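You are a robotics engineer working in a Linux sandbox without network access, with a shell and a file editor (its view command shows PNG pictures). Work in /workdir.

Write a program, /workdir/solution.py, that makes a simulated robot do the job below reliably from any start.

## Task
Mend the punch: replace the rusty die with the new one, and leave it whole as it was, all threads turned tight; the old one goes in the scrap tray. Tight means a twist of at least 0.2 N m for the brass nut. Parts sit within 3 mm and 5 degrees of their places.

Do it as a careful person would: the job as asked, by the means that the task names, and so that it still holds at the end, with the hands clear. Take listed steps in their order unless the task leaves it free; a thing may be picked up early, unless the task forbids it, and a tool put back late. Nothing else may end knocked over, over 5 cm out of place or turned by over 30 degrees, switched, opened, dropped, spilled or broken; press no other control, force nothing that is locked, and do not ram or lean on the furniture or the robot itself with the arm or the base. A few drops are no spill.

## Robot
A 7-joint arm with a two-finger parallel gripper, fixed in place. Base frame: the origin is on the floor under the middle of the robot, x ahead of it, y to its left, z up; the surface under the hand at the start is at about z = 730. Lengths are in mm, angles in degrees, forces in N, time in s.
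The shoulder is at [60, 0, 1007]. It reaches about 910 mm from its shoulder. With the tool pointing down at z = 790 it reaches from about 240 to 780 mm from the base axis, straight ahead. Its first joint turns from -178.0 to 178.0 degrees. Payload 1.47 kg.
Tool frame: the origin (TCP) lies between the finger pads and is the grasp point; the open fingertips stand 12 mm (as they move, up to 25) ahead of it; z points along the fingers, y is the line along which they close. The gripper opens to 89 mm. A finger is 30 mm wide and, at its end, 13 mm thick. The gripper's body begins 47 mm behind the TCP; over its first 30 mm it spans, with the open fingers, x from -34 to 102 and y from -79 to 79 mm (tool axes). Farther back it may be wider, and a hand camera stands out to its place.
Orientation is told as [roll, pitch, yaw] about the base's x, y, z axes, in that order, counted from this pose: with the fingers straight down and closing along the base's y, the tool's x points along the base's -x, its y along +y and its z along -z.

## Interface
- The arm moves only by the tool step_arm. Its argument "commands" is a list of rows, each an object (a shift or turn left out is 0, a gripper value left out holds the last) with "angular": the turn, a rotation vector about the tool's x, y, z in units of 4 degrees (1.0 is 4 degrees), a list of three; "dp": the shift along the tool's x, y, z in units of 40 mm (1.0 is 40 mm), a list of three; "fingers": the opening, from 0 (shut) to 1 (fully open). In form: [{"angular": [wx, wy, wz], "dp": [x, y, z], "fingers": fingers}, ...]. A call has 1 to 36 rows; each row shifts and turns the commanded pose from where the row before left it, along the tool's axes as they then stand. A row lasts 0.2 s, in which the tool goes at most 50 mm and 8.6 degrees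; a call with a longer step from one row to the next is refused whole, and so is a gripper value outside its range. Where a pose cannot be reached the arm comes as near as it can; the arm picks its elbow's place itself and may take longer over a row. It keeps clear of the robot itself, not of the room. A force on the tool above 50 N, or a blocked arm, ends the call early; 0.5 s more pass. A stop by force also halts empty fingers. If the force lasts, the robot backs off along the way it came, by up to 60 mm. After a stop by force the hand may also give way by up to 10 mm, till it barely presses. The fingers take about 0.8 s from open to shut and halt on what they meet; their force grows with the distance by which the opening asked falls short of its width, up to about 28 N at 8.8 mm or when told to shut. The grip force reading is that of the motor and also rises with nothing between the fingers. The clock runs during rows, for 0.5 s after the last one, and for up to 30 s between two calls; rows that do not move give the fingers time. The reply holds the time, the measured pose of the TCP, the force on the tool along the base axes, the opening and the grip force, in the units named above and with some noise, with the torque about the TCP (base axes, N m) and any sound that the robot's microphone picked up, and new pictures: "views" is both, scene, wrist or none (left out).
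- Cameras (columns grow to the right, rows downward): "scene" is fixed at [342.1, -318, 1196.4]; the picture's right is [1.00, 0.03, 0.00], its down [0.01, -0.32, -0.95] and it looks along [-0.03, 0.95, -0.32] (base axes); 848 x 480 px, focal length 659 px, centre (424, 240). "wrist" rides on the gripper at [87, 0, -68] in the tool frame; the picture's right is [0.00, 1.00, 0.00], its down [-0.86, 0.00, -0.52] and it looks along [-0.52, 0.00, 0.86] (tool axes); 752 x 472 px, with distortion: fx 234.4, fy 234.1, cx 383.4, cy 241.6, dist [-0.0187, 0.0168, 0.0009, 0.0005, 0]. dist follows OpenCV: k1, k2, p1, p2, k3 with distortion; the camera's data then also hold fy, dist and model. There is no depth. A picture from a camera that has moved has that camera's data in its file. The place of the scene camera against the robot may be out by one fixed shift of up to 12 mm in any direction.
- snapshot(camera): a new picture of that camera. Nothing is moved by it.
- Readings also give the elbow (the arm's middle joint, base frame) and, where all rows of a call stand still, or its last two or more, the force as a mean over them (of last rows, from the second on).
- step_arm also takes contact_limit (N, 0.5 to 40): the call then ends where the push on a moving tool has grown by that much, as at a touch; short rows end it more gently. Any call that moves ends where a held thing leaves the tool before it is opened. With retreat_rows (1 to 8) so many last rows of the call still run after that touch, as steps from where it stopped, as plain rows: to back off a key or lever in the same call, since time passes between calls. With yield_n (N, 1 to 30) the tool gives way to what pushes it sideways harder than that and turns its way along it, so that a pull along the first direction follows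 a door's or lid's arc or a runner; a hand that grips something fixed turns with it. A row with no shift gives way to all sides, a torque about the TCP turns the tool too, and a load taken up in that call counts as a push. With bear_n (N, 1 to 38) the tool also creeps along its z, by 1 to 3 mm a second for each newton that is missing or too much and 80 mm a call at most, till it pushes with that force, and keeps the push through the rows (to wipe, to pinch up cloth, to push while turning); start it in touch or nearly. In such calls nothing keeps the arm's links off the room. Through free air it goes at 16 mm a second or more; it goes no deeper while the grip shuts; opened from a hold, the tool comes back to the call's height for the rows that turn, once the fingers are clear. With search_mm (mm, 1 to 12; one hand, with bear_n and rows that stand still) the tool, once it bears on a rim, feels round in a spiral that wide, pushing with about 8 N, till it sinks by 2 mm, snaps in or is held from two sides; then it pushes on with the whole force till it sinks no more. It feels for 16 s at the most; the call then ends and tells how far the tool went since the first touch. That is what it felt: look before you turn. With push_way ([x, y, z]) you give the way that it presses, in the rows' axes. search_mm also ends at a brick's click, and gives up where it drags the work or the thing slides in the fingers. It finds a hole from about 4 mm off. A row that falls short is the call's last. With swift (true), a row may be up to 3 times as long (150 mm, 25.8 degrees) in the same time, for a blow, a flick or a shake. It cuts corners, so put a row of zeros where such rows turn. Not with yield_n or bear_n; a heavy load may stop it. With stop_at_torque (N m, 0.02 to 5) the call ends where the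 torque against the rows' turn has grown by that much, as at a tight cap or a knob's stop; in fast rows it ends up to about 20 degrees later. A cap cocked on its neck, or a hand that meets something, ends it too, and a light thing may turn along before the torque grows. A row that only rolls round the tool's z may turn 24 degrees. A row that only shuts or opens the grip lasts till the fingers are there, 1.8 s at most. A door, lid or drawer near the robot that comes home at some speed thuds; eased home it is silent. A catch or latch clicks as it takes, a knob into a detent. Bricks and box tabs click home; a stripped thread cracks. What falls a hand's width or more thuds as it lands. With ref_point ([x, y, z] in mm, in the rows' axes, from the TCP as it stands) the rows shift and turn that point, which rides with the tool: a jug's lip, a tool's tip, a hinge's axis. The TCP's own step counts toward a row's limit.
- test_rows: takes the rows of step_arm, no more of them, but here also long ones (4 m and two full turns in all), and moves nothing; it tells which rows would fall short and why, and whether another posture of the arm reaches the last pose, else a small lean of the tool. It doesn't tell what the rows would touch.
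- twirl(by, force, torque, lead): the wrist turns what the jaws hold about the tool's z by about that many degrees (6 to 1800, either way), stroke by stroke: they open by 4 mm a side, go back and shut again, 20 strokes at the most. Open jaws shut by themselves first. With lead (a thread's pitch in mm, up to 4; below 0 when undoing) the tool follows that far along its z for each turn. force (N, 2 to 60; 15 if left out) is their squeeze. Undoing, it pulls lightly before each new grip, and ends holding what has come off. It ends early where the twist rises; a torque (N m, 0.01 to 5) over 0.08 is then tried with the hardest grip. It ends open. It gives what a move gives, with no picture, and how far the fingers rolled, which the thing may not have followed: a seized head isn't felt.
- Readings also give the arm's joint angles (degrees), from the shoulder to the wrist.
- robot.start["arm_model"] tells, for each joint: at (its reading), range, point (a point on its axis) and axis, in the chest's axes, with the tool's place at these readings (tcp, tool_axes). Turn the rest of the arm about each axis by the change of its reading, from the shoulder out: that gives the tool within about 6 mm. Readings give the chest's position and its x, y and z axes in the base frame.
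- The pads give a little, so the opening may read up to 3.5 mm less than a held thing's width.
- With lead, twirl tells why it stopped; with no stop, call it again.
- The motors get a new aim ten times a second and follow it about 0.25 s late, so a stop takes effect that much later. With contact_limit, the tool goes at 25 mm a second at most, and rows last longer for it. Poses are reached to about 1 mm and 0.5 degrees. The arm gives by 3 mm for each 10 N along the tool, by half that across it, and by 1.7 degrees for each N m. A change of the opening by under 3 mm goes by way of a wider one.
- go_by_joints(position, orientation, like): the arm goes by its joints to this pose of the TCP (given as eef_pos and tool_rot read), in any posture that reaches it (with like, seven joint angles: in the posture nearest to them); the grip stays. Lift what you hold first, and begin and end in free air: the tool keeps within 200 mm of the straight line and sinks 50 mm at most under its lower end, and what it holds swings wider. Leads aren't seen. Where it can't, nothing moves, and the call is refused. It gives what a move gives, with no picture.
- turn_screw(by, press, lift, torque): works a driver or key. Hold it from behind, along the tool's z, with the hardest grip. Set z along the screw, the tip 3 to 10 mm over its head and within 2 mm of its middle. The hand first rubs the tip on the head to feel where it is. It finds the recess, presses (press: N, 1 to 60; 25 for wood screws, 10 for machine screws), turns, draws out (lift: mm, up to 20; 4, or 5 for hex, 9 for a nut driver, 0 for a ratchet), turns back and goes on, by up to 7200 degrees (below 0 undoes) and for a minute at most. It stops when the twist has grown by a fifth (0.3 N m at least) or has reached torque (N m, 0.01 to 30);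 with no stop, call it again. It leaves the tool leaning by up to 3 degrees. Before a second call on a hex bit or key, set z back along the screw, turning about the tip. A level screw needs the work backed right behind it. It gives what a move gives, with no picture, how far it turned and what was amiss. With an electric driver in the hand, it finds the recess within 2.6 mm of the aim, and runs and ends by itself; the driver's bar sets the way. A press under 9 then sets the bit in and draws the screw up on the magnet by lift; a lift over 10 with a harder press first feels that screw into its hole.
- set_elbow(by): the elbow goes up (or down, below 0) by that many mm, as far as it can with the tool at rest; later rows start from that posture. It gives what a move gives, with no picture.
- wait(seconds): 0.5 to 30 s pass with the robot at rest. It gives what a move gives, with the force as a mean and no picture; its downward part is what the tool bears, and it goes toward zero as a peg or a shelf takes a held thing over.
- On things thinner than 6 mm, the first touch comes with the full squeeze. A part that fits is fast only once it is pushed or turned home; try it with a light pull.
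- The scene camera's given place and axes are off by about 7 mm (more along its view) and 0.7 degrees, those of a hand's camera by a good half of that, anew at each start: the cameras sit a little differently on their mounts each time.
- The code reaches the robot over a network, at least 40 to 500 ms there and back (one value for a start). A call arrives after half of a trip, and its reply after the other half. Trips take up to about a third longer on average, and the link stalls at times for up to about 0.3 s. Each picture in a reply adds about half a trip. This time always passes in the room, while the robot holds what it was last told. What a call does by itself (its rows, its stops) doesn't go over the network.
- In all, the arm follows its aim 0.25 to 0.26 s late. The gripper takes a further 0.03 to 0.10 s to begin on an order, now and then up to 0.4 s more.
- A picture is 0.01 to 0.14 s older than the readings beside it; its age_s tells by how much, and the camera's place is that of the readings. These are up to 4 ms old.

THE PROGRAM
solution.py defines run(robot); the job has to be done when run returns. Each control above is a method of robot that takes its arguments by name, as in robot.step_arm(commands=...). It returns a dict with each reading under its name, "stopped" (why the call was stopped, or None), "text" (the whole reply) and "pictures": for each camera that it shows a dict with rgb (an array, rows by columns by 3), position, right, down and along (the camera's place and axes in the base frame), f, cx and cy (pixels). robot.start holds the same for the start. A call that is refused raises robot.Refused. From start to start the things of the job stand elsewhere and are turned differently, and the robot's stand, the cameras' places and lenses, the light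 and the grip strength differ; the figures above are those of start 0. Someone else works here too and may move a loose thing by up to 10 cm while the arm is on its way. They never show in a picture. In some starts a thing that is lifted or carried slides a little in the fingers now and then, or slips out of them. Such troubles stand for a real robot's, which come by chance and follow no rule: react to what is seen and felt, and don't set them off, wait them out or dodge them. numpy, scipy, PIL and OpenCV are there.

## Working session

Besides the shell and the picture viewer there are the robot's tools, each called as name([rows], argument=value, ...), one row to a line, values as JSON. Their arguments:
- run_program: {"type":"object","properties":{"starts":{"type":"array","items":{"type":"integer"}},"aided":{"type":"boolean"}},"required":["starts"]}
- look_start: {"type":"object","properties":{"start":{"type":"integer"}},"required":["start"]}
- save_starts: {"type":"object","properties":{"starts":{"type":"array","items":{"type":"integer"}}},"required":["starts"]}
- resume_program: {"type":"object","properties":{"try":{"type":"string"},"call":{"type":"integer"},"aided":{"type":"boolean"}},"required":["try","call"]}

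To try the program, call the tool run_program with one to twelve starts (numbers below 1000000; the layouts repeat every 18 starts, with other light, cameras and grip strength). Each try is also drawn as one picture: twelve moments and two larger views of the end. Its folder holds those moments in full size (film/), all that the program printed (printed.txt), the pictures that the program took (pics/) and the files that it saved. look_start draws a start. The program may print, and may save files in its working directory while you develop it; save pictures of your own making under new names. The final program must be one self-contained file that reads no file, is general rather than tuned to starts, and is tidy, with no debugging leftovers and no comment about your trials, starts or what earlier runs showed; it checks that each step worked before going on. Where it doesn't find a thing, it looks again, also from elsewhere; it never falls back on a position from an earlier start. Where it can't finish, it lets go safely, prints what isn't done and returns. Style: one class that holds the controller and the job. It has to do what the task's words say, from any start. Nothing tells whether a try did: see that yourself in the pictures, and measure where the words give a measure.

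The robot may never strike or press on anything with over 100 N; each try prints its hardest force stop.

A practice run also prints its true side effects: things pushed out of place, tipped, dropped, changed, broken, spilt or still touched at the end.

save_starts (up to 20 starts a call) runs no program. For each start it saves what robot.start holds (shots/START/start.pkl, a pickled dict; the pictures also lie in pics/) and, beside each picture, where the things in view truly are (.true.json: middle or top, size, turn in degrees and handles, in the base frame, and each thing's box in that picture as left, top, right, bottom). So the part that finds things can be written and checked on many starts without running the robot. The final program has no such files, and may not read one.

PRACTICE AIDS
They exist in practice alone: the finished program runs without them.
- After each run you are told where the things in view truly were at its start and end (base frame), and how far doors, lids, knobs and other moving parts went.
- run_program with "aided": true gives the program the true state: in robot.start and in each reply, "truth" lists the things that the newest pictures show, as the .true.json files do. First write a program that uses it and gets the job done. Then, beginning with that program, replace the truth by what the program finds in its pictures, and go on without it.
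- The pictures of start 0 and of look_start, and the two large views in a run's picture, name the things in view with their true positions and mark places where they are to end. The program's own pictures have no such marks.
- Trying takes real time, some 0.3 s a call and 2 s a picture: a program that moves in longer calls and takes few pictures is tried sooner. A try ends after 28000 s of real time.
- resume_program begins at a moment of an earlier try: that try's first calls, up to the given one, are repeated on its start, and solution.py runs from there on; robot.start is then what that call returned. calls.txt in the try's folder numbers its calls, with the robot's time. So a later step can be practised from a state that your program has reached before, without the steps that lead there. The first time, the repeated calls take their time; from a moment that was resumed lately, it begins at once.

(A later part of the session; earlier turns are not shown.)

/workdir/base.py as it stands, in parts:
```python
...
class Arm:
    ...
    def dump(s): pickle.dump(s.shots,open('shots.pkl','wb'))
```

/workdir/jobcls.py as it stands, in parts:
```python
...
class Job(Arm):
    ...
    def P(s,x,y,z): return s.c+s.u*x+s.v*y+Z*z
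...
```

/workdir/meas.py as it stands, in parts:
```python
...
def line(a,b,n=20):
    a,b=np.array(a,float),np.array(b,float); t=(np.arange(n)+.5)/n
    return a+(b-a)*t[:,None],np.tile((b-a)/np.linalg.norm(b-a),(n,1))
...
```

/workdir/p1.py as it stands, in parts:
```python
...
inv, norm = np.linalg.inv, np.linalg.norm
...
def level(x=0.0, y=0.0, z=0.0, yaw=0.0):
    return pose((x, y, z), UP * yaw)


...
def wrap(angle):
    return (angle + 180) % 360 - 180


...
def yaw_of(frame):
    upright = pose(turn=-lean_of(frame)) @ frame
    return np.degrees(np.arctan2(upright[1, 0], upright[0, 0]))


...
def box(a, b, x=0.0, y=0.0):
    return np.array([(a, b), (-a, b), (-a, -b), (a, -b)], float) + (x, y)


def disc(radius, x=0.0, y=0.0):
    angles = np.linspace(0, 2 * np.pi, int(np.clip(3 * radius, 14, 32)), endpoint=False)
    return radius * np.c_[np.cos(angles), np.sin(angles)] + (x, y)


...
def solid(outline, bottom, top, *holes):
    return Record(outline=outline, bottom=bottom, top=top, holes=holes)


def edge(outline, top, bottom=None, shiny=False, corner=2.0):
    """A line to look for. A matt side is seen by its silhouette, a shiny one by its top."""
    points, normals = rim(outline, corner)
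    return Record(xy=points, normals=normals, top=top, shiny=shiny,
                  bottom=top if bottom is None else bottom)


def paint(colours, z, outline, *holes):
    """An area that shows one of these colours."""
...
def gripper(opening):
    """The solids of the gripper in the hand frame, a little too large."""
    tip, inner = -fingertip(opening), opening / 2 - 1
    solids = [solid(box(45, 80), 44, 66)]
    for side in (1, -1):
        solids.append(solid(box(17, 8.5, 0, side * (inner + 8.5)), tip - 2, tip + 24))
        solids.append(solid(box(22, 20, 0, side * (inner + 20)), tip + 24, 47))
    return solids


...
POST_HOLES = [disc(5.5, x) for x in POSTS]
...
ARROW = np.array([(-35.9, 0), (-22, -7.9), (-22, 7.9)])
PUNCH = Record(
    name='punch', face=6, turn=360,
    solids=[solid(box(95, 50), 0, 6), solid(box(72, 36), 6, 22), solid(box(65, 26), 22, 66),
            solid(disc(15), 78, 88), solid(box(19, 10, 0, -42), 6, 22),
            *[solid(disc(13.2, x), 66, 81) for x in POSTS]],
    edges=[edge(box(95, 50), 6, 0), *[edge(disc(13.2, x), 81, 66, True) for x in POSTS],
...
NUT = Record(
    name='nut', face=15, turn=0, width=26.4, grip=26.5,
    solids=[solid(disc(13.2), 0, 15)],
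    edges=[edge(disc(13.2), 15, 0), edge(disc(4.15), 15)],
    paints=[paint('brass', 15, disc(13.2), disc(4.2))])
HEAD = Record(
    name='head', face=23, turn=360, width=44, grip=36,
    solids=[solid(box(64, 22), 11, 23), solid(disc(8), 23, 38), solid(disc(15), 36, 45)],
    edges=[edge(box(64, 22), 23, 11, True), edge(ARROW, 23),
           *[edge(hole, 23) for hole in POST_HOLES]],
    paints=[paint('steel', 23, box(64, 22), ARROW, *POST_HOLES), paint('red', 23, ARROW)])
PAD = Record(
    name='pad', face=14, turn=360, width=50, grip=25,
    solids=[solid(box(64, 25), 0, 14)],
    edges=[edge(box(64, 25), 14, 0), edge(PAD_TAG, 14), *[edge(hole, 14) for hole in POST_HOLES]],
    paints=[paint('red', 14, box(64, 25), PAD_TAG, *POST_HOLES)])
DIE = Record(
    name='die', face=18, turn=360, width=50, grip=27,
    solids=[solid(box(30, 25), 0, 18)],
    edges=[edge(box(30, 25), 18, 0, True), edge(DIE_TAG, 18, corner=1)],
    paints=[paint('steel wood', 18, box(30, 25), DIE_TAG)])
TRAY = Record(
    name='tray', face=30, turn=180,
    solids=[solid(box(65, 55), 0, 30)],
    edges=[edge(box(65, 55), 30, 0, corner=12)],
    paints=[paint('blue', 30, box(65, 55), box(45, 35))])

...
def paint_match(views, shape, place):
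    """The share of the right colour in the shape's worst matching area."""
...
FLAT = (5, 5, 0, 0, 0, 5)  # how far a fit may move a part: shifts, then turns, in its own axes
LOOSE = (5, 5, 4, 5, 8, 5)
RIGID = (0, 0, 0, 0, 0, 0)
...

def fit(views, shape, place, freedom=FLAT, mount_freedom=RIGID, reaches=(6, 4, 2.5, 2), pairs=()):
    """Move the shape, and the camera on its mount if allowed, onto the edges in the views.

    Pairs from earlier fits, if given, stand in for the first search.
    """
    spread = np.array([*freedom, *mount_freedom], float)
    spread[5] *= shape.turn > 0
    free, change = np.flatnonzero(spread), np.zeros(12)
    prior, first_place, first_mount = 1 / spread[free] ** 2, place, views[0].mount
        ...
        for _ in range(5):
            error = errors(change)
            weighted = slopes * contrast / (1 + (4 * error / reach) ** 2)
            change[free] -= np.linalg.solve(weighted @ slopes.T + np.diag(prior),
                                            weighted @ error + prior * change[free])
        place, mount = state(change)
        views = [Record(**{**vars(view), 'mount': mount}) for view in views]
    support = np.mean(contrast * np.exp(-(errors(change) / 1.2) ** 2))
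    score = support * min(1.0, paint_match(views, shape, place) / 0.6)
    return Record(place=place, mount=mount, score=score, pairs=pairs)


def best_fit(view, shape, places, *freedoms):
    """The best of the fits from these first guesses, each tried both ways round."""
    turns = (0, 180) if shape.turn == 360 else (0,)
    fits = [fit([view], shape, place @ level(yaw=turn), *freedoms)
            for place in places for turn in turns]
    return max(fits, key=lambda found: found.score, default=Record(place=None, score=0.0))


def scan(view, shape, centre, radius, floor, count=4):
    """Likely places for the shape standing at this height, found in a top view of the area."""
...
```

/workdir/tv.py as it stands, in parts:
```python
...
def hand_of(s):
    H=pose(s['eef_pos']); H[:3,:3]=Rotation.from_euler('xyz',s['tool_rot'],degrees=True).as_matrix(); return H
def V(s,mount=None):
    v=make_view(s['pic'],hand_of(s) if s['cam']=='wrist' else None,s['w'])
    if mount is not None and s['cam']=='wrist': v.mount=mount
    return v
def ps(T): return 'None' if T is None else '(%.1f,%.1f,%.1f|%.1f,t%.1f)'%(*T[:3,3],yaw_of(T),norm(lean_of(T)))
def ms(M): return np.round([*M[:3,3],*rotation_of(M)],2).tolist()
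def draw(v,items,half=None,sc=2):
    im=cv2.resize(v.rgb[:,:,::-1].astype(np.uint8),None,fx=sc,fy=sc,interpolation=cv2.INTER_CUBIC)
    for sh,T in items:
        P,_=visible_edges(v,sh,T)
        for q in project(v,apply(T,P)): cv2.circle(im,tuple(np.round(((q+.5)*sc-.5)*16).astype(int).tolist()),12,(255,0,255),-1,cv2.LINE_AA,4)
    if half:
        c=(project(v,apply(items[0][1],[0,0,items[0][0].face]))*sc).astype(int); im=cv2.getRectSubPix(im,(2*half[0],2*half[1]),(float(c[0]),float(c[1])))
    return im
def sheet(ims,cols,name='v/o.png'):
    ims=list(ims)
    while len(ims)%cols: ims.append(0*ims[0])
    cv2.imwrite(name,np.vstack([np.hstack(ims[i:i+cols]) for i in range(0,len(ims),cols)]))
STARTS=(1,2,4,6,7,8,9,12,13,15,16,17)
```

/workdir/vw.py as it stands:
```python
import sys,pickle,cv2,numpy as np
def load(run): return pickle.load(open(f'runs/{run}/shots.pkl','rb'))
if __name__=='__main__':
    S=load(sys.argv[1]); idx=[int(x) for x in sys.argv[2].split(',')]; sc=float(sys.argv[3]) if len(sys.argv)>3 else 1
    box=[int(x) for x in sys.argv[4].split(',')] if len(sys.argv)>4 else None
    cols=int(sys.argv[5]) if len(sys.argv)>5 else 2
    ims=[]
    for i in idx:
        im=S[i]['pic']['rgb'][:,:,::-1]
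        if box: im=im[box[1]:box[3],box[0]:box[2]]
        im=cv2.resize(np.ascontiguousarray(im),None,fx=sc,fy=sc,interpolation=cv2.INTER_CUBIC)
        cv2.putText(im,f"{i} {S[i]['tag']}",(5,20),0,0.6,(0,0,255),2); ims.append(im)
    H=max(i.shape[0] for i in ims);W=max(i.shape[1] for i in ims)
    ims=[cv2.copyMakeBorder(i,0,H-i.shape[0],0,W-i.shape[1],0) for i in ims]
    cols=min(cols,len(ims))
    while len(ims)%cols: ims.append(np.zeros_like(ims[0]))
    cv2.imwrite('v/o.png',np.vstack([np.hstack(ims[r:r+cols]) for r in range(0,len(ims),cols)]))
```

```bash
cd /workdir && cat > t2.py <<'E'
from tv import *
cal=pickle.load(open('cal.pkl','rb'))
ims=[]
for n in STARTS:
    S=load(f'021_start{n}'); P,M=cal[n]; t0=time.time()
    for name,sh,idx in (('die',DIE,(2,3,4,7,8,9)),('scrap tray',TRAY,(2,5,6,7))):
        o=[]
        for i in idx:
            t=[t for t in S[i]['truth'] if t['name']==name and 'centre' in t]
            v=V(S[i],M); c=scan(v,sh,P[:3,3],420,730,5)
            fs=sorted([best_fit(v,sh,[p]) for p in c],key=lambda f:-f.score)
            s='-'
            if fs:
                f=fs[0]; s='%.2f/%.2f'%(f.score,fs[1].score if len(fs)>1 else 0)
                if t: s+='[%.1f,%.1f,%.0f]'%(*(f.place[:2,3]-t[0]['centre'][:2]),wrap(yaw_of(f.place)-t[0]['yaw']))
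                if i==9: ims.append(draw(v,[(sh,f.place)],(150,130),3)); s+='rev%.2f'%fit([v],sh,f.place@level(yaw=180)).score
            o.append(s)
        print(n,name[:3],' '.join(o))
sheet(ims,6)
E
time python t2.py
```

```text
1 die 0.93/0.73[-0.3,0.0,1] 0.85/0.47[-0.8,0.8,1] 0.88/0.50[-0.5,0.5,1] 0.51/0.47[49.0,379.3,156] 0.91/0.35[0.5,-0.1,0] 0.94/0.00[0.2,0.1,0]rev0.74
1 scr 0.76/0.22[0.6,1.9,-180] 0.97/0.10[0.4,0.6,-180] 0.63/0.00[-0.8,-0.4,-180] 0.71/0.00[-0.4,-0.3,-180]
2 die 0.96/0.63[-1.1,-0.9,0] 0.96/0.72[-1.2,-0.6,0] 0.95/0.48[-0.8,-0.6,0] 0.54/0.52[-219.8,137.0,-110] 0.97/0.59[0.2,-0.7,0] 0.96/0.66[0.4,-0.7,0]rev0.77
2 scr 0.47/0.00[14.4,-13.6,-180] - 0.00/0.00[3.9,-2.0,-180] 0.53/0.21[-9.7,-10.4,176]
4 die 0.98/0.52[-1.0,-0.4,-0] 0.98/0.55[-0.9,-0.2,-0] 0.98/0.54[-0.5,0.0,-0] 0.95/0.61[-0.6,-0.3,0] 0.95/0.47[-0.5,0.1,-0] 0.90/0.40[-0.1,-0.2,-0]rev0.66
4 scr 0.44/0.22[9.4,-23.1,89] - 0.97/0.00[-0.7,2.6,-180] 0.54/0.18[-9.1,-7.4,-179]
6 die 0.96/0.68[-1.5,-1.1,-0] 0.94/0.57[-1.7,-0.8,0] 0.93/0.47[-1.1,-0.7,1] 0.52/0.49[-230.9,72.6,115] 0.96/0.36[0.6,-0.2,0] 0.92/0.00[0.7,0.3,0]rev0.77
6 scr 0.38/0.18[8.4,-7.7,180] - 0.98/0.44[-0.6,2.8,180] 0.63/0.14[-1.6,-4.8,-178]
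7 die 0.98/0.66[-1.5,-1.6,0] 0.96/0.58[-2.1,-1.6,0] 0.92/0.47[-2.1,-1.8,-0] 0.52/0.52[16.9,228.5,178] 0.92/0.40[-0.4,-0.8,0] 0.94/0.33[-0.4,-0.7,0]rev0.78
7 scr 0.64/0.00[5.7,-20.6,90] - 0.00/0.00[-4.8,-2.0,-180] 0.71/0.22[-0.1,0.5,180]
8 die 0.96/0.57[-0.5,0.9,-0] 0.96/0.48[-0.6,1.0,-0] 0.92/0.44[-0.6,0.7,-0] 0.93/0.49[0.0,0.9,0] 0.97/0.47[-0.2,0.1,-0] 0.96/0.00[-0.2,0.3,-0]rev0.78
8 scr 0.64/0.00[14.7,-27.9,89] - 0.00/0.00[-1.3,3.2,-179] 0.70/0.14[0.4,2.6,180]
9 die 0.88/0.72[-0.5,0.1,-0] 0.86/0.51[-0.4,0.2,-1] 0.44/0.42[-104.7,174.2,61] 0.49/0.48[278.1,255.8,42] 0.98/0.51[0.2,0.1,-0] 0.98/0.85[0.2,0.2,-0]rev0.79
9 scr 0.74/0.17[1.8,-0.3,180] 0.16/0.00[-111.0,18.5,174] 0.70/0.17[-0.9,-1.1,180] 0.75/0.15[-0.3,-0.7,180]
12 die 0.97/0.72[0.0,-1.3,-1] 0.97/0.47[0.2,-1.2,-1] 0.94/0.59[0.7,-1.0,-1] 0.97/0.51[0.4,-1.3,-1] 0.96/0.41[0.0,0.3,-1] 0.96/0.58[0.0,0.4,-1]rev0.77
12 scr 0.51/0.00[6.3,-19.1,89] - 0.95/0.00[-0.5,4.0,-180] 0.58/0.05[-11.3,-9.1,177]
13 die 0.94/0.70[-0.1,0.0,-0] 0.96/0.59[-0.3,0.3,0] 0.90/0.60[-0.5,-0.2,180] 0.63/0.57[-125.9,270.2,62] 0.95/0.40[-0.5,-0.8,0] 0.93/0.43[-0.5,-0.8,0]rev0.76
13 scr 0.64/0.20[4.5,-20.9,90] - 0.98/0.49[-2.3,1.3,-180] 0.58/0.21[-11.2,-9.0,-180]
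15 die 0.94/0.73[-0.6,0.5,-0] 0.88/0.52[-0.7,0.8,-0] 0.52/0.40[-180.3,252.8,20] 0.49/0.49[-190.2,265.8,-70] 0.96/0.00[-0.0,-0.1,-0] 0.96/0.00[0.2,-0.3,-0]rev0.76
15 scr 0.59/0.00[5.8,-20.7,90] - 0.00/0.00[2.8,-2.3,-179] 0.44/0.20[-11.9,-11.0,177]
16 die 0.90/0.73[-2.3,0.0,-0] 0.91/0.48[-1.7,0.1,-1] 0.84/0.44[-1.2,-0.7,-1] 0.47/0.46[-66.4,283.5,10] 0.94/0.42[-0.2,-0.1,-0] 0.90/0.34[-0.0,-0.2,-1]rev0.73
16 scr 0.58/0.00[1.4,-2.4,180] - 0.76/0.40[1.8,-3.0,180] 0.66/0.00[1.9,1.0,180]
17 die 0.95/0.72[-1.3,1.7,1] 0.55/0.49[-316.8,65.1,-115] 0.52/0.41[-357.7,106.8,163] 0.55/0.50[-126.7,381.4,-115] 0.97/0.65[-0.3,-0.1,1] 0.97/0.62[-0.3,0.0,1]rev0.78
17 scr 0.24/0.23[53.5,6.4,84] - 0.97/0.39[0.5,-0.9,-179] 0.76/0.16[-2.0,0.9,-179]
real	5m0.979s
user	4m57.137s
sys	0m3.960s
```

View /workdir/v/o.png

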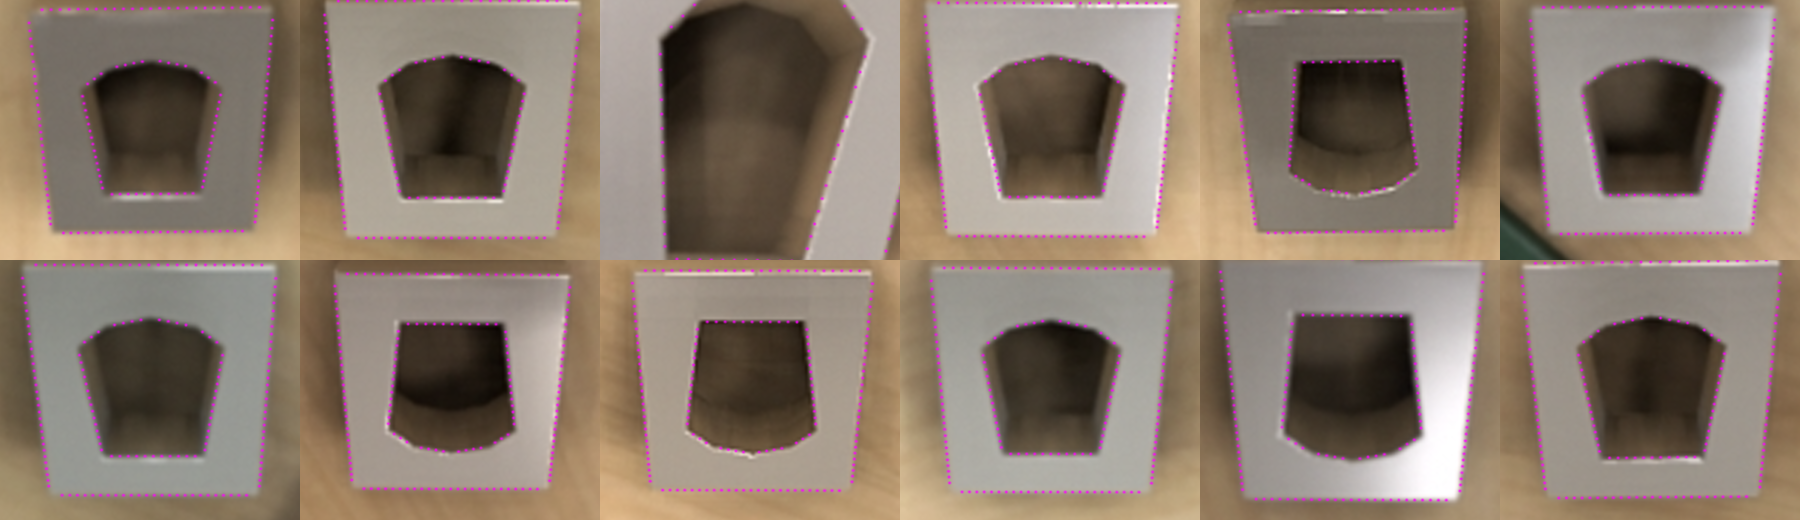

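```bash
cd /workdir && python - <<'E'
import json,glob
for n in range(18):
    T={}
    for f in glob.glob(f'shots/{n}/pics/*.true.json')+glob.glob(f'shots/{n}/*.true.json'):
        d=json.load(open(f)); d=d if isinstance(d,list) else d.get('things',d)
        for t in d: T.setdefault(t['name'],t)
    print(n,[(k[:6],t.get('size'),t.get('centre') or t.get('top'),t.get('yaw')) for k,t in T.items() if k in('scrap tray','leaflet')],[t.get('size') for k,t in T.items() if k in ('die','punch head','brass nut')])
print(T.keys())
E
```

```text
0 [('scrap ', [120.0, 100.0], [205.0, 686.0, 734.0], -45.0)] [[60.0, 50.0, 18.0], [128.0, 44.0, 45.0], [27.0, 27.0, 15.0]]
1 [('scrap ', [120.0, 100.0], [302.0, 623.0, 734.0], -130.0)] [[60.0, 50.0, 18.0], [128.0, 44.0, 45.0], [27.0, 27.0, 15.0]]
2 [('scrap ', [120.0, 100.0], [63.0, 757.0, 734.0], -45.0)] [[60.0, 50.0, 18.0], [128.0, 44.0, 45.0], [27.0, 27.0, 15.0]]
3 [('scrap ', [120.0, 100.0], [240.0, 792.0, 734.0], -45.0)] [[60.0, 50.0, 18.0], [128.0, 44.0, 45.0], [27.0, 27.0, 15.0]]
4 [('scrap ', [120.0, 100.0], [28.0, 792.0, 734.0], -45.0)] [[60.0, 50.0, 18.0], [128.0, 44.0, 45.0], [27.0, 27.0, 15.0]]
5 [('scrap ', [120.0, 100.0], [205.0, 686.0, 734.0], -45.0)] [[60.0, 50.0, 18.0], [128.0, 44.0, 45.0], [27.0, 27.0, 15.0]]
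6 [('scrap ', [120.0, 100.0], [99.0, 792.0, 734.0], -45.0)] [[60.0, 50.0, 18.0], [128.0, 44.0, 45.0], [27.0, 27.0, 15.0]]
7 [('scrap ', [120.0, 100.0], [64.0, 757.0, 734.0], -45.0)] [[60.0, 50.0, 18.0], [128.0, 44.0, 45.0], [27.0, 27.0, 15.0]]
8 [('scrap ', [120.0, 100.0], [134.0, 686.0, 734.0], -45.0)] [[60.0, 50.0, 18.0], [128.0, 44.0, 45.0], [27.0, 27.0, 15.0]]
9 [('scrap ', [120.0, 100.0], [558.0, 238.0, 734.0], -174.0), ('leafle', [420.0, 193.0, 265.0], [775.0, 332.0, 863.0], -86.0)] [[60.0, 50.0, 18.0], [128.0, 44.0, 45.0], [27.0, 27.0, 15.0]]
10 [('scrap ', [120.0, 100.0], [530.0, 490.0, 734.0], -90.0), ('leafle', [420.0, 193.0, 265.0], [739.0, 271.0, 863.0], -86.0)] [[60.0, 50.0, 18.0], [128.0, 44.0, 45.0], [27.0, 27.0, 15.0]]
11 [('scrap ', [120.0, 100.0], [205.0, 757.0, 734.0], -45.0)] [[60.0, 50.0, 18.0], [128.0, 44.0, 45.0], [27.0, 27.0, 15.0]]
12 [('scrap ', [120.0, 100.0], [99.0, 721.0, 734.0], -45.0)] [[60.0, 50.0, 18.0], [128.0, 44.0, 45.0], [27.0, 27.0, 15.0]]
13 [('scrap ', [120.0, 100.0], [170.0, 651.0, 734.0], -45.0)] [[60.0, 50.0, 18.0], [128.0, 44.0, 45.0], [27.0, 27.0, 15.0]]
14 [('scrap ', [120.0, 100.0], [205.0, 757.0, 734.0], -45.0)] [[60.0, 50.0, 18.0], [128.0, 44.0, 45.0], [27.0, 27.0, 15.0]]
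15 [('scrap ', [120.0, 100.0], [134.0, 757.0, 734.0], -45.0), ('leafle', [420.0, 193.0, 265.0], [542.0, 706.0, 863.0], -40.0)] [[60.0, 50.0, 18.0], [128.0, 44.0, 45.0], [27.0, 27.0, 15.0]]
16 [('scrap ', [120.0, 100.0], [530.0, 440.0, 734.0], -90.0), ('leafle', [420.0, 193.0, 265.0], [651.0, 90.0, 863.0], -85.0)] [[60.0, 50.0, 18.0], [128.0, 44.0, 45.0], [27.0, 27.0, 15.0]]
17 [('scrap ', [120.0, 100.0], [170.0, 792.0, 734.0], -45.0)] [[60.0, 50.0, 18.0], [128.0, 44.0, 45.0], [27.0, 27.0, 15.0]]
dict_keys(['die', 'stripper pad', 'punch head', 'brass nut', 'rusty die', 'scrap tray'])
```

```bash
cd /workdir && cat > t3.py <<'E'
from tv import *
cal=pickle.load(open('cal.pkl','rb')); ims=[]
for n,i in ((7,2),(7,6),(7,7),(4,2),(4,7),(1,2),(1,5),(16,2)):
    S=load(f'021_start{n}'); P,M=cal[n]; t=[t for s in S for t in s['truth'] if t['name']=='scrap tray'][0]
    ims.append(draw(V(S[i],M),[(TRAY,level(*t['centre'][:2],730,t['yaw']))],(230,200),2.5))
sheet(ims,4)
E
python t3.py
```

```text
Traceback (most recent call last):
  File "/workdir/t3.py", line 5, in <module>
    ims.append(draw(V(S[i],M),[(TRAY,level(*t['centre'][:2],730,t['yaw']))],(230,200),2.5))
                                            ~^^^^^^^^^^
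KeyError: 'centre'
```

View /workdir/v/o.png

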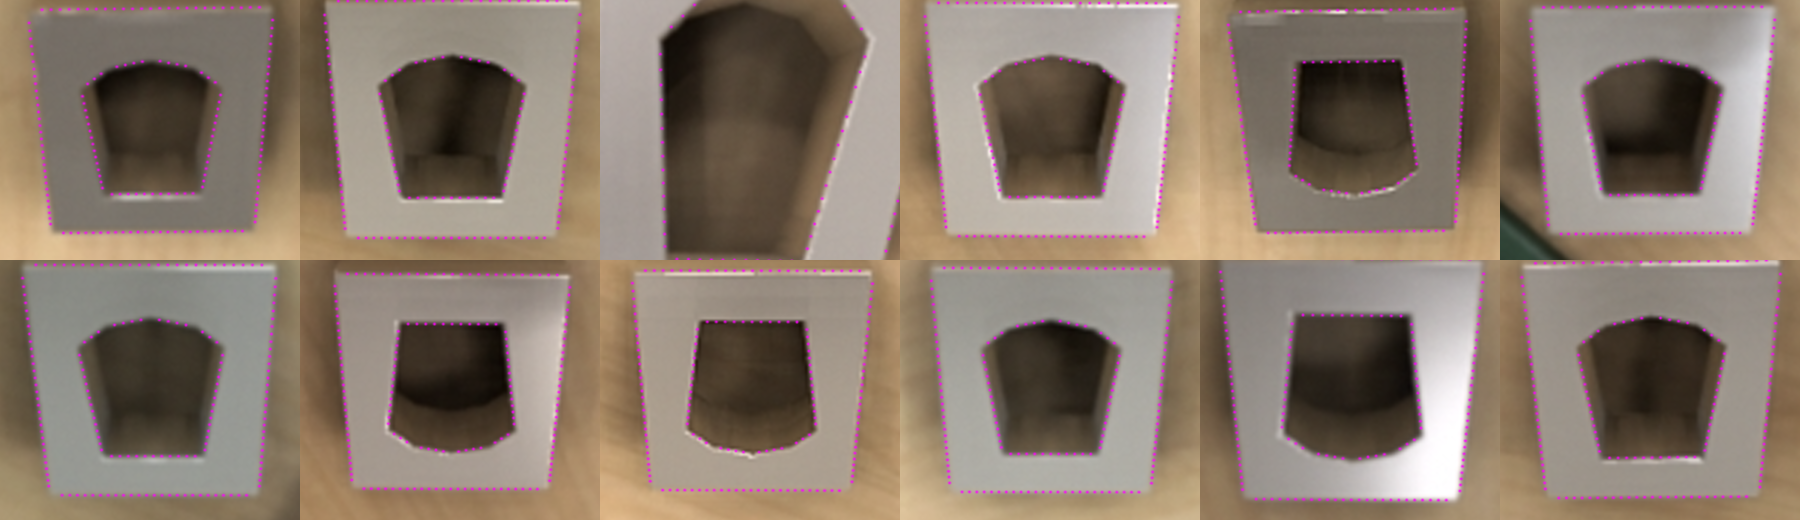

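```bash
cd /workdir && sed -i "s/if t\['name'\]=='scrap tray'\]/if t['name']=='scrap tray' and 'centre' in t]/" t3.py && python t3.py
```

```text
(no output)
```

View /workdir/v/o.png

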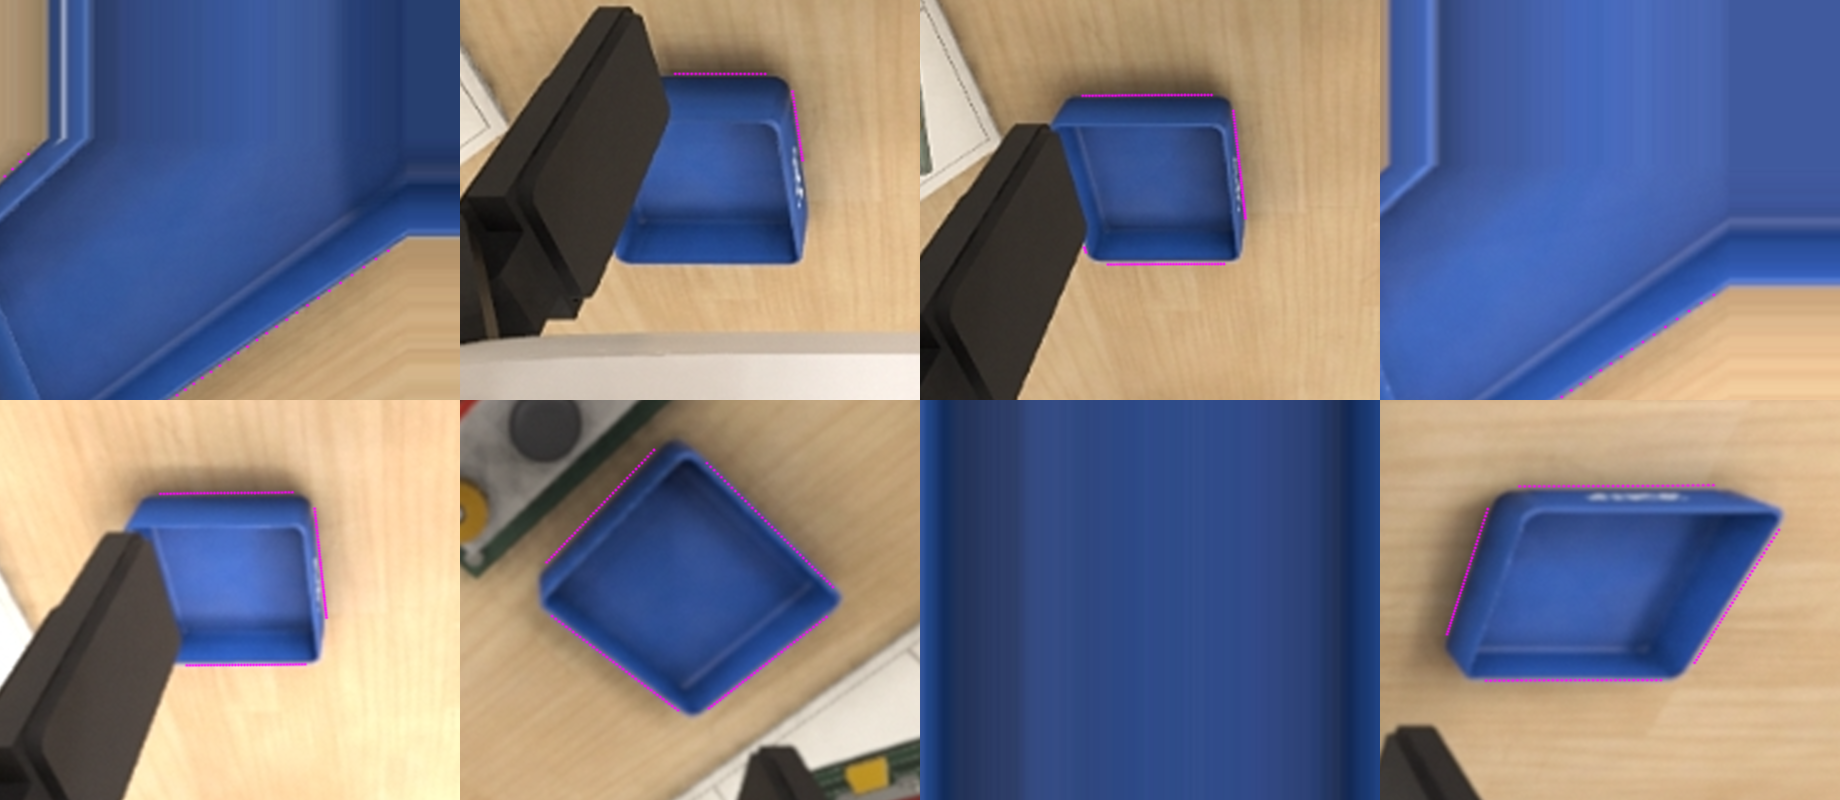

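```bash
cd /workdir && python - <<'E'
s=open('p1.py').read()
s=s.replace('''    solids=[solid(box(65, 55), 0, 30)],
    edges=[edge(box(65, 55), 30, 0, corner=12)],
    paints=[paint('blue', 30, box(65, 55), box(45, 35))])''','''    solids=[solid(box(63, 53), 0, 30)],
    edges=[edge(box(63, 53), 30, 0, corner=12)],
    paints=[paint('blue', 30, box(63, 53), box(45, 35))])''')
s=s.replace('''    """The best of the fits from these first guesses, each tried both ways round."""
    turns = (0, 180) if shape.turn == 360 else (0,)
''','''    """The best of the fits from these first guesses, each also tried turned to its near match."""
    turns = {0, shape.turn / 2}
''')
s=s.replace("reaches=(6, 4, 2.5, 2)","reaches=(12, 7, 4, 2.5, 2)")
s=s.replace('''    score = support * min(1.0, paint_match(views, shape, place) / 0.6)
''','''    seen = len(contrast) / sum(len(line.xy) for line in shape.edges)
    score = support * min(1.0, seen / 0.45) * min(1.0, paint_match(views, shape, place) / 0.6)
''')
open('p1.py','w').write(s)
E
cat > t4.py <<'E'
from tv import *
S=load('007_start0'); ZOOM=(0,0,8,0,0,0)
vs=[V(S[i]) for i in range(7)]
fs=[best_fit(v,PUNCH,scan(v,PUNCH,np.array([304,431.]),30,730,1),FLAT,ZOOM) for v in vs]
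g=fit(vs,PUNCH,fs[0].place,FLAT,(4,4,6,.3,.3,.3),(100,10,3,2,2),[p for x in fs for p in x.pairs]); M=g.mount; P=g.place
print(ps(P),ms(M),g.score); pickle.dump((P,M),open('cal0.pkl','wb'))
ims=[]
SH={'punch head':(HEAD,22.5),'stripper pad':(PAD,7),'brass nut':(NUT,7.5),'die':(DIE,9)}
for run,items in (('020_start0',[(i,'punch head') for i in (0,1,2,3,4,5,6,8,20)]+[(i,'stripper pad') for i in (7,8,9,10,17)]+[(i,'brass nut') for i in (7,8,20,24)]),):
    S=load(run)
    for i,name in items:
        sh,h=SH[name]; v=V(S[i],M); t=[t for t in S[i]['truth'] if t['name']==name and 'centre' in t][0]
        T=level(*t['centre'][:2],t['centre'][2]-h,t['yaw'])
        f=best_fit(v,sh,[T@level(2,1,0,2)]); g=fit([v],sh,f.place,LOOSE,RIGID,(4,2.5,2))
        print(i,name[-4:],ps(T),ps(f.place),'%.2f'%f.score,ps(g.place),'%.2f'%g.score,'hold',ms(inv(v.hand)@g.place) if v.opening<60 else '')
        ims.append(draw(v,[(sh,g.place)],(155,230),2))
S=load('019_start0')
for i,s in enumerate(S): print(i,s['tag'],s['eef_pos'],s['w'])
sheet(ims,6)
E
python t4.py
```

```text
(303.6,431.0,730.0|-44.8,t0.0) [1.6, -0.69, -7.98, 0.1, 0.08, -0.2] 0.9173033916461238
0 head (304.0,431.0,772.5|-45.0,t0.0) (304.2,430.9,772.5|135.2,t0.0) 0.88 (304.0,430.6,772.6|135.2,t0.9) 0.89 hold [0.94, -0.78, -36.86, 0.06, -1.71, -179.8]
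1 head (305.0,431.0,827.5|-45.0,t0.0) (304.5,430.7,827.5|-44.9,t0.0) 0.82 (304.0,430.9,827.3|-45.1,t1.0) 0.85 hold [0.1, -0.4, -36.64, -0.84, 0.92, -0.06]
2 head (305.0,430.0,863.5|-45.0,t0.0) (304.7,429.9,863.5|135.1,t0.0) 0.87 (304.2,430.0,863.1|135.1,t1.3) 0.89 hold [0.59, -0.52, -37.28, -0.85, -1.27, -179.91]
3 head (154.0,522.0,742.5|-45.0,t0.0) (153.9,522.2,742.5|-44.9,t0.0) 0.80 (153.9,521.6,741.9|-45.0,t1.3) 0.84 hold [1.29, -1.09, -37.29, -1.42, -0.27, 0.11]
4 head (155.0,522.0,730.5|-45.0,t0.0) (154.3,522.1,730.5|-44.8,t0.0) 0.78 (154.5,521.4,729.7|-45.0,t1.1) 0.85 hold [1.14, -0.59, -36.9, -1.02, -0.38, 0.08]
5 head (155.0,522.0,729.5|-45.0,t0.0) (154.5,522.0,729.5|-45.1,t0.0) 0.92 (154.7,522.0,728.9|-45.1,t0.5) 0.93 hold 
6 head (155.0,522.0,729.5|-45.0,t0.0) (153.8,522.1,729.5|-44.9,t0.0) 0.92 (154.3,522.6,729.6|-44.8,t1.8) 0.96 hold 
8 head (155.0,522.0,729.5|-45.0,t0.0) (153.5,521.9,729.5|-45.1,t0.0) 0.96 (152.7,522.4,728.6|-45.2,t0.7) 0.97 hold 
20 head (155.0,522.0,729.5|-45.0,t0.0) (153.7,521.8,729.5|-45.1,t0.0) 0.94 (153.1,522.2,728.7|-45.2,t0.6) 0.96 hold 
7  pad (304.0,431.0,770.0|-45.0,t0.0) (304.5,430.9,770.0|-45.0,t0.0) 0.90 (304.5,430.9,769.7|-45.0,t0.4) 0.92 hold 
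8  pad (304.0,431.0,770.0|-45.0,t0.0) (304.2,431.3,770.0|-44.8,t0.0) 0.88 (304.1,431.3,769.9|-44.7,t0.5) 0.88 hold 
9  pad (304.0,431.0,770.0|-45.0,t0.0) (304.0,430.7,770.0|-44.5,t0.0) 0.85 (304.0,430.6,769.8|-44.6,t0.6) 0.86 hold [0.16, -0.42, -25.99, -0.36, 0.07, 0.39]
10  pad (303.0,431.0,824.0|-45.0,t0.0) (303.7,431.0,824.0|-44.6,t0.0) 0.84 (303.8,430.9,824.1|-44.6,t0.5) 0.86 hold [0.5, -0.07, -26.03, -0.23, -0.17, 0.35]
17  pad (205.0,687.0,843.0|-45.0,t0.0) (204.6,686.8,843.0|-45.0,t0.0) 0.76 (204.7,686.6,842.4|-45.2,t0.7) 0.80 hold [-1.49, -0.35, -8.92, -0.58, 0.2, 0.02]
7  nut (415.0,351.0,729.5|-90.0,t0.0) (414.8,350.6,729.5|-88.0,t0.0) 0.82 (413.6,351.7,730.9|-88.0,t0.7) 0.83 hold 
8  nut (415.0,351.0,729.5|-90.0,t0.0) (414.8,351.2,729.5|-88.0,t0.0) 0.83 (413.9,352.7,731.5|-88.0,t0.9) 0.86 hold 
20  nut (415.0,351.0,729.5|-90.0,t0.0) (415.0,350.6,729.5|-88.0,t0.0) 0.82 (414.0,352.0,731.5|-88.0,t0.8) 0.84 hold 
24  nut (415.0,351.0,729.5|-90.0,t0.0) (415.1,351.3,729.5|-88.0,t0.0) 0.74 (414.2,352.2,730.8|-88.0,t1.3) 0.75 hold 
0 nut in hand [377.3, 312.3, 860.2] 26.0
1 nut down [377.9, 313.9, 859.7] 40.5
2 nut in hand [414.7, 351.3, 859.3] 25.7
3 nut down [413.6, 349.4, 857.6] 39.2
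4 nuts off [327.5, 410.5, 880.8] 88.7
5 nuts off [327.5, 410.5, 880.8] 88.7
```

View /workdir/v/o.png

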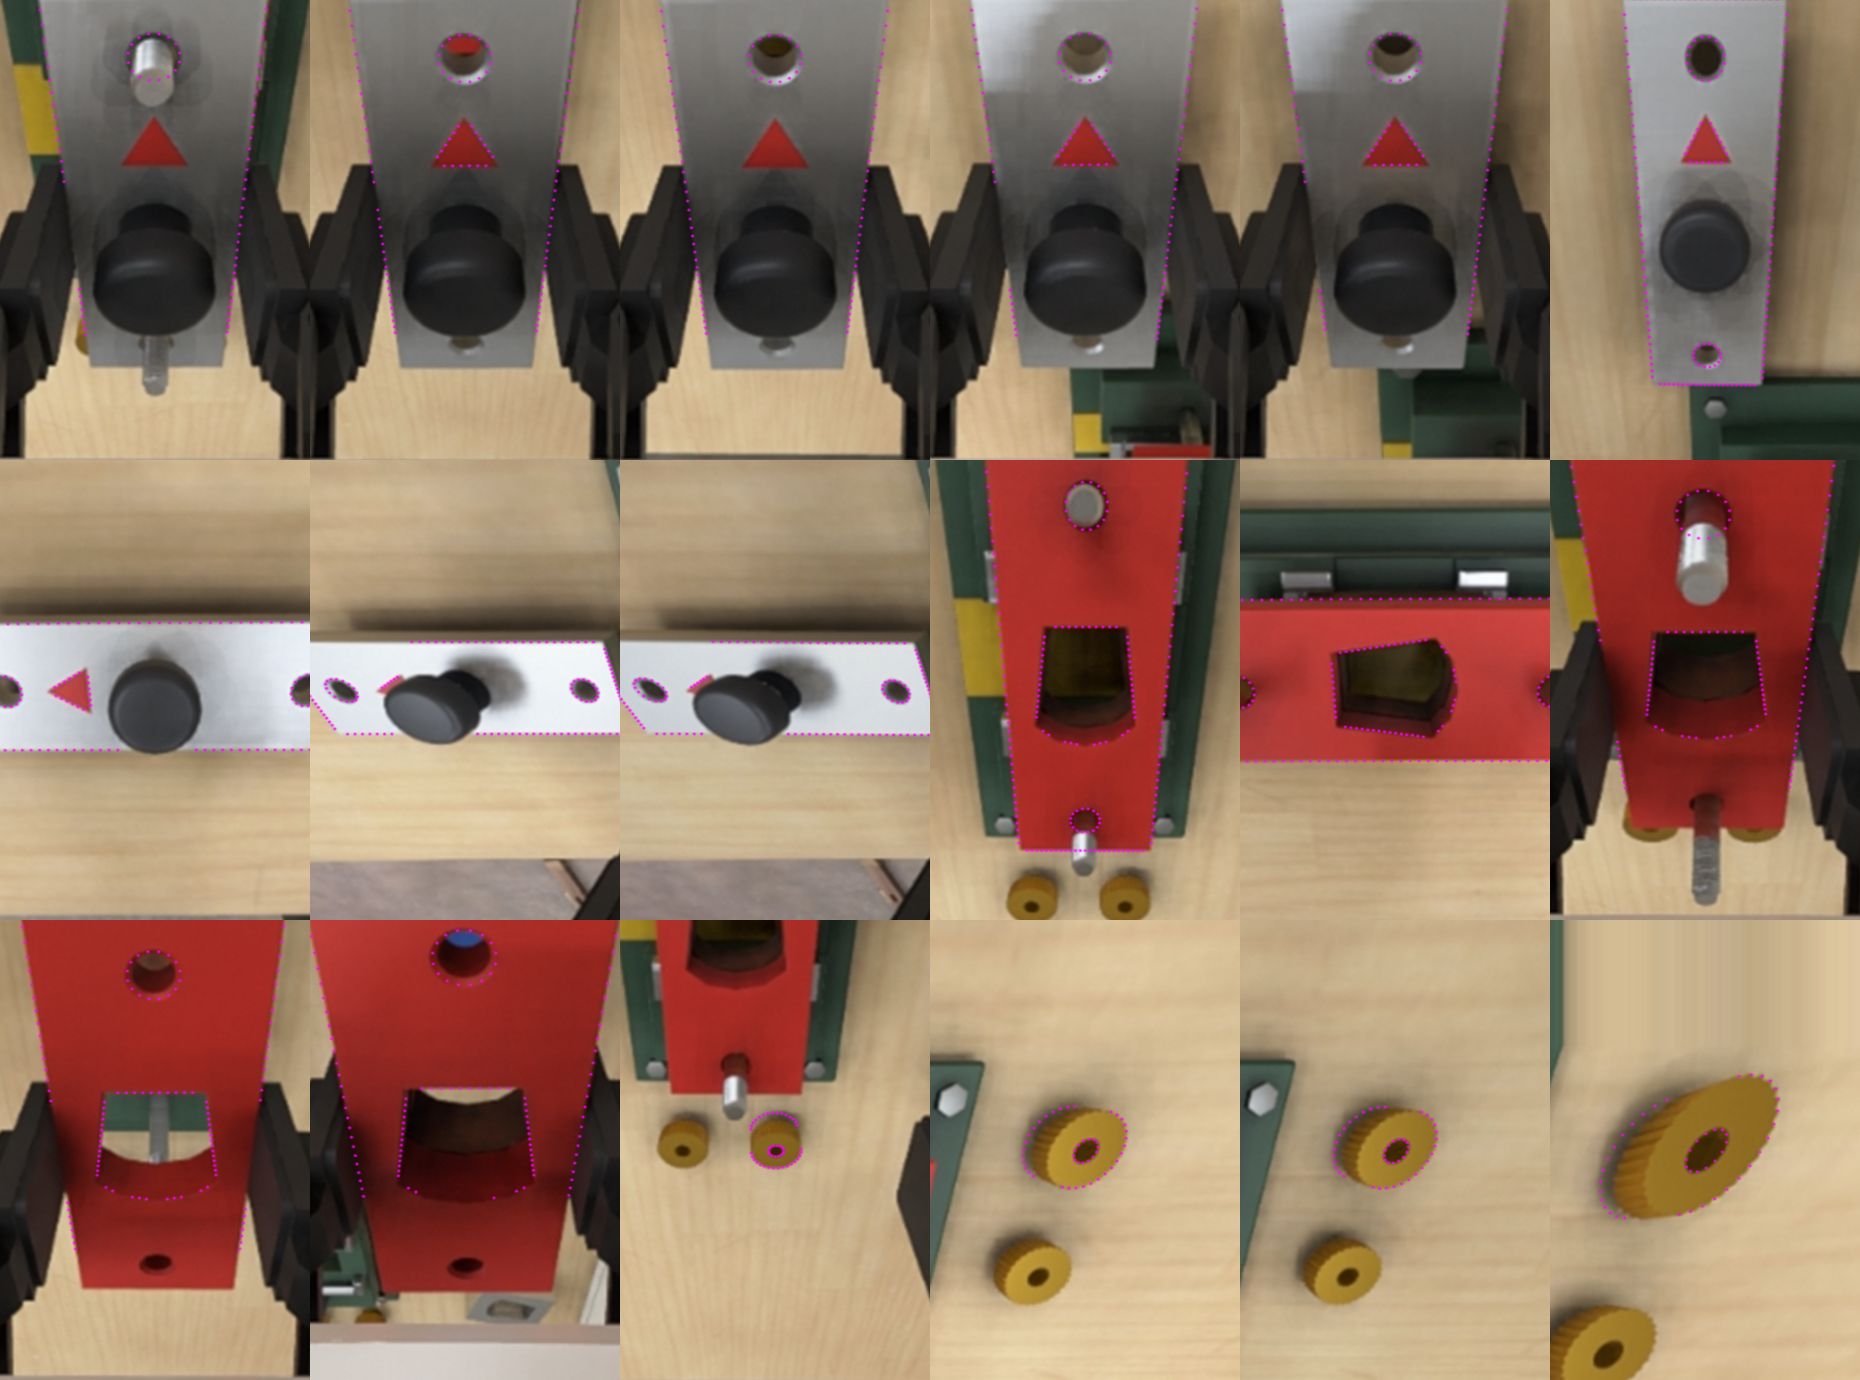

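```bash
cd /workdir && python - <<'E'
s=open('p1.py').read()
s=s.replace("solids = [solid(box(45, 80), 44, 66)]","solids = [solid(box(25, 80), 47, 52)]")
s=s.replace("""    paints=[paint('steel', 23, box(64, 22), ARROW, *POST_HOLES), paint('red', 23, ARROW)])""","""    paints=[paint('steel', 23, box(64, 22), ARROW, *POST_HOLES), paint('red', 23, ARROW),
            paint('steel', 23, -ARROW)])""")
open('p1.py','w').write(s)
E
cat > t5.py <<'E'
from tv import *
P,M=pickle.load(open('cal0.pkl','rb')); S=load('020_start0'); N=load('019_start0')
for r in (12.7,13.0,13.3):
  for zb in (0,2,3,4,5):
    NUT.edges=[edge(disc(r),15,zb),edge(disc(4.15),15)]; NUT.solids=[solid(disc(r),zb,15)]
    f=fit([V(S[i],M) for i in (7,8,19,20,23,24)],NUT,level(415,351,730),(5,5,3,0,0,0),RIGID,(4,3,2))
    v=V(N[2],M); g=fit([v],NUT,v.hand@level(0,0,-30),(5,5,3,0,0,0),RIGID,(8,4,3,2))
    print(r,zb,ps(f.place),round(f.score,3),ps(inv(v.hand)@g.place),round(g.score,3))
print([t for t in N[2]['truth'] if 'nut' in t['name']],N[2]['eef_pos'],N[2]['tool_rot'])
im=[draw(v,[(NUT,g.place)],(300,250),5),draw(V(N[0],M),[(NUT,V(N[0]).hand@level(0,0,-30))],(300,250),5)]
q=S[22]['pic']['rgb'][400:470,450:534,::-1]; im.append(cv2.resize(q,(600,500),interpolation=cv2.INTER_CUBIC)); sheet(im,3)
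E
python t5.py
```

```text
12.7 0 (414.5,351.5,730.6|0.0,t0.0) 0.718 (0.7,-0.2,-26.8|-0.0,t0.0) 0.642
12.7 2 (414.9,351.0,730.1|0.0,t0.0) 0.776 (5.5,-0.2,-30.6|-0.0,t0.0) 0.774
12.7 3 (415.0,351.0,730.1|0.0,t0.0) 0.835 (3.8,-0.2,-29.2|-0.0,t0.0) 0.845
12.7 4 (414.4,351.5,730.7|0.0,t0.0) 0.85 (2.0,-0.2,-27.7|-0.0,t0.0) 0.925
12.7 5 (413.9,351.9,731.2|0.0,t0.0) 0.799 (0.1,-0.2,-26.2|-0.0,t0.0) 0.948
13.0 0 (414.6,351.3,730.2|0.0,t0.0) 0.762 (1.5,-0.2,-27.6|-0.0,t0.0) 0.664
13.0 2 (414.9,351.0,729.8|0.0,t0.0) 0.774 (6.8,-0.2,-31.8|-0.0,t0.0) 0.781
13.0 3 (415.0,350.9,729.7|0.0,t0.0) 0.835 (5.5,-0.3,-30.8|-0.0,t0.0) 0.854
13.0 4 (414.9,351.0,729.8|0.0,t0.0) 0.894 (3.4,-0.2,-29.1|-0.0,t0.0) 0.924
13.0 5 (414.5,351.4,730.3|0.0,t0.0) 0.887 (1.6,-0.2,-27.7|-0.0,t0.0) 0.967
13.3 0 (414.7,351.1,729.7|0.0,t0.0) 0.781 (2.4,-0.2,-28.6|-0.0,t0.0) 0.643
13.3 2 (414.9,350.8,729.4|0.0,t0.0) 0.754 (8.1,-0.3,-33.0|-0.0,t0.0) 0.781
13.3 3 (415.1,350.7,729.2|0.0,t0.0) 0.795 (6.8,-0.3,-32.1|-0.0,t0.0) 0.862
13.3 4 (415.2,350.6,729.1|0.0,t0.0) 0.861 (4.9,-0.2,-30.5|-0.0,t0.0) 0.912
13.3 5 (414.9,350.9,729.5|0.0,t0.0) 0.917 (3.1,-0.2,-29.1|-0.0,t0.0) 0.948
[{'name': 'brass nut', 'centre': [416.0, 350.0, 839.0], 'size': [27.0, 27.0, 15.0], 'yaw': -91.0, 'tilt': 0, 'foot_top_z': [831.0, 847.0]}, {'name': 'brass nut', 'centre': [378.0, 316.0, 737.0], 'size': [27.0, 27.0, 15.0], 'yaw': -29.0, 'tilt': 0, 'foot_top_z': [730.0, 745.0]}] [414.7, 351.3, 859.3] [0.0, -0.4, -44.6]
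```

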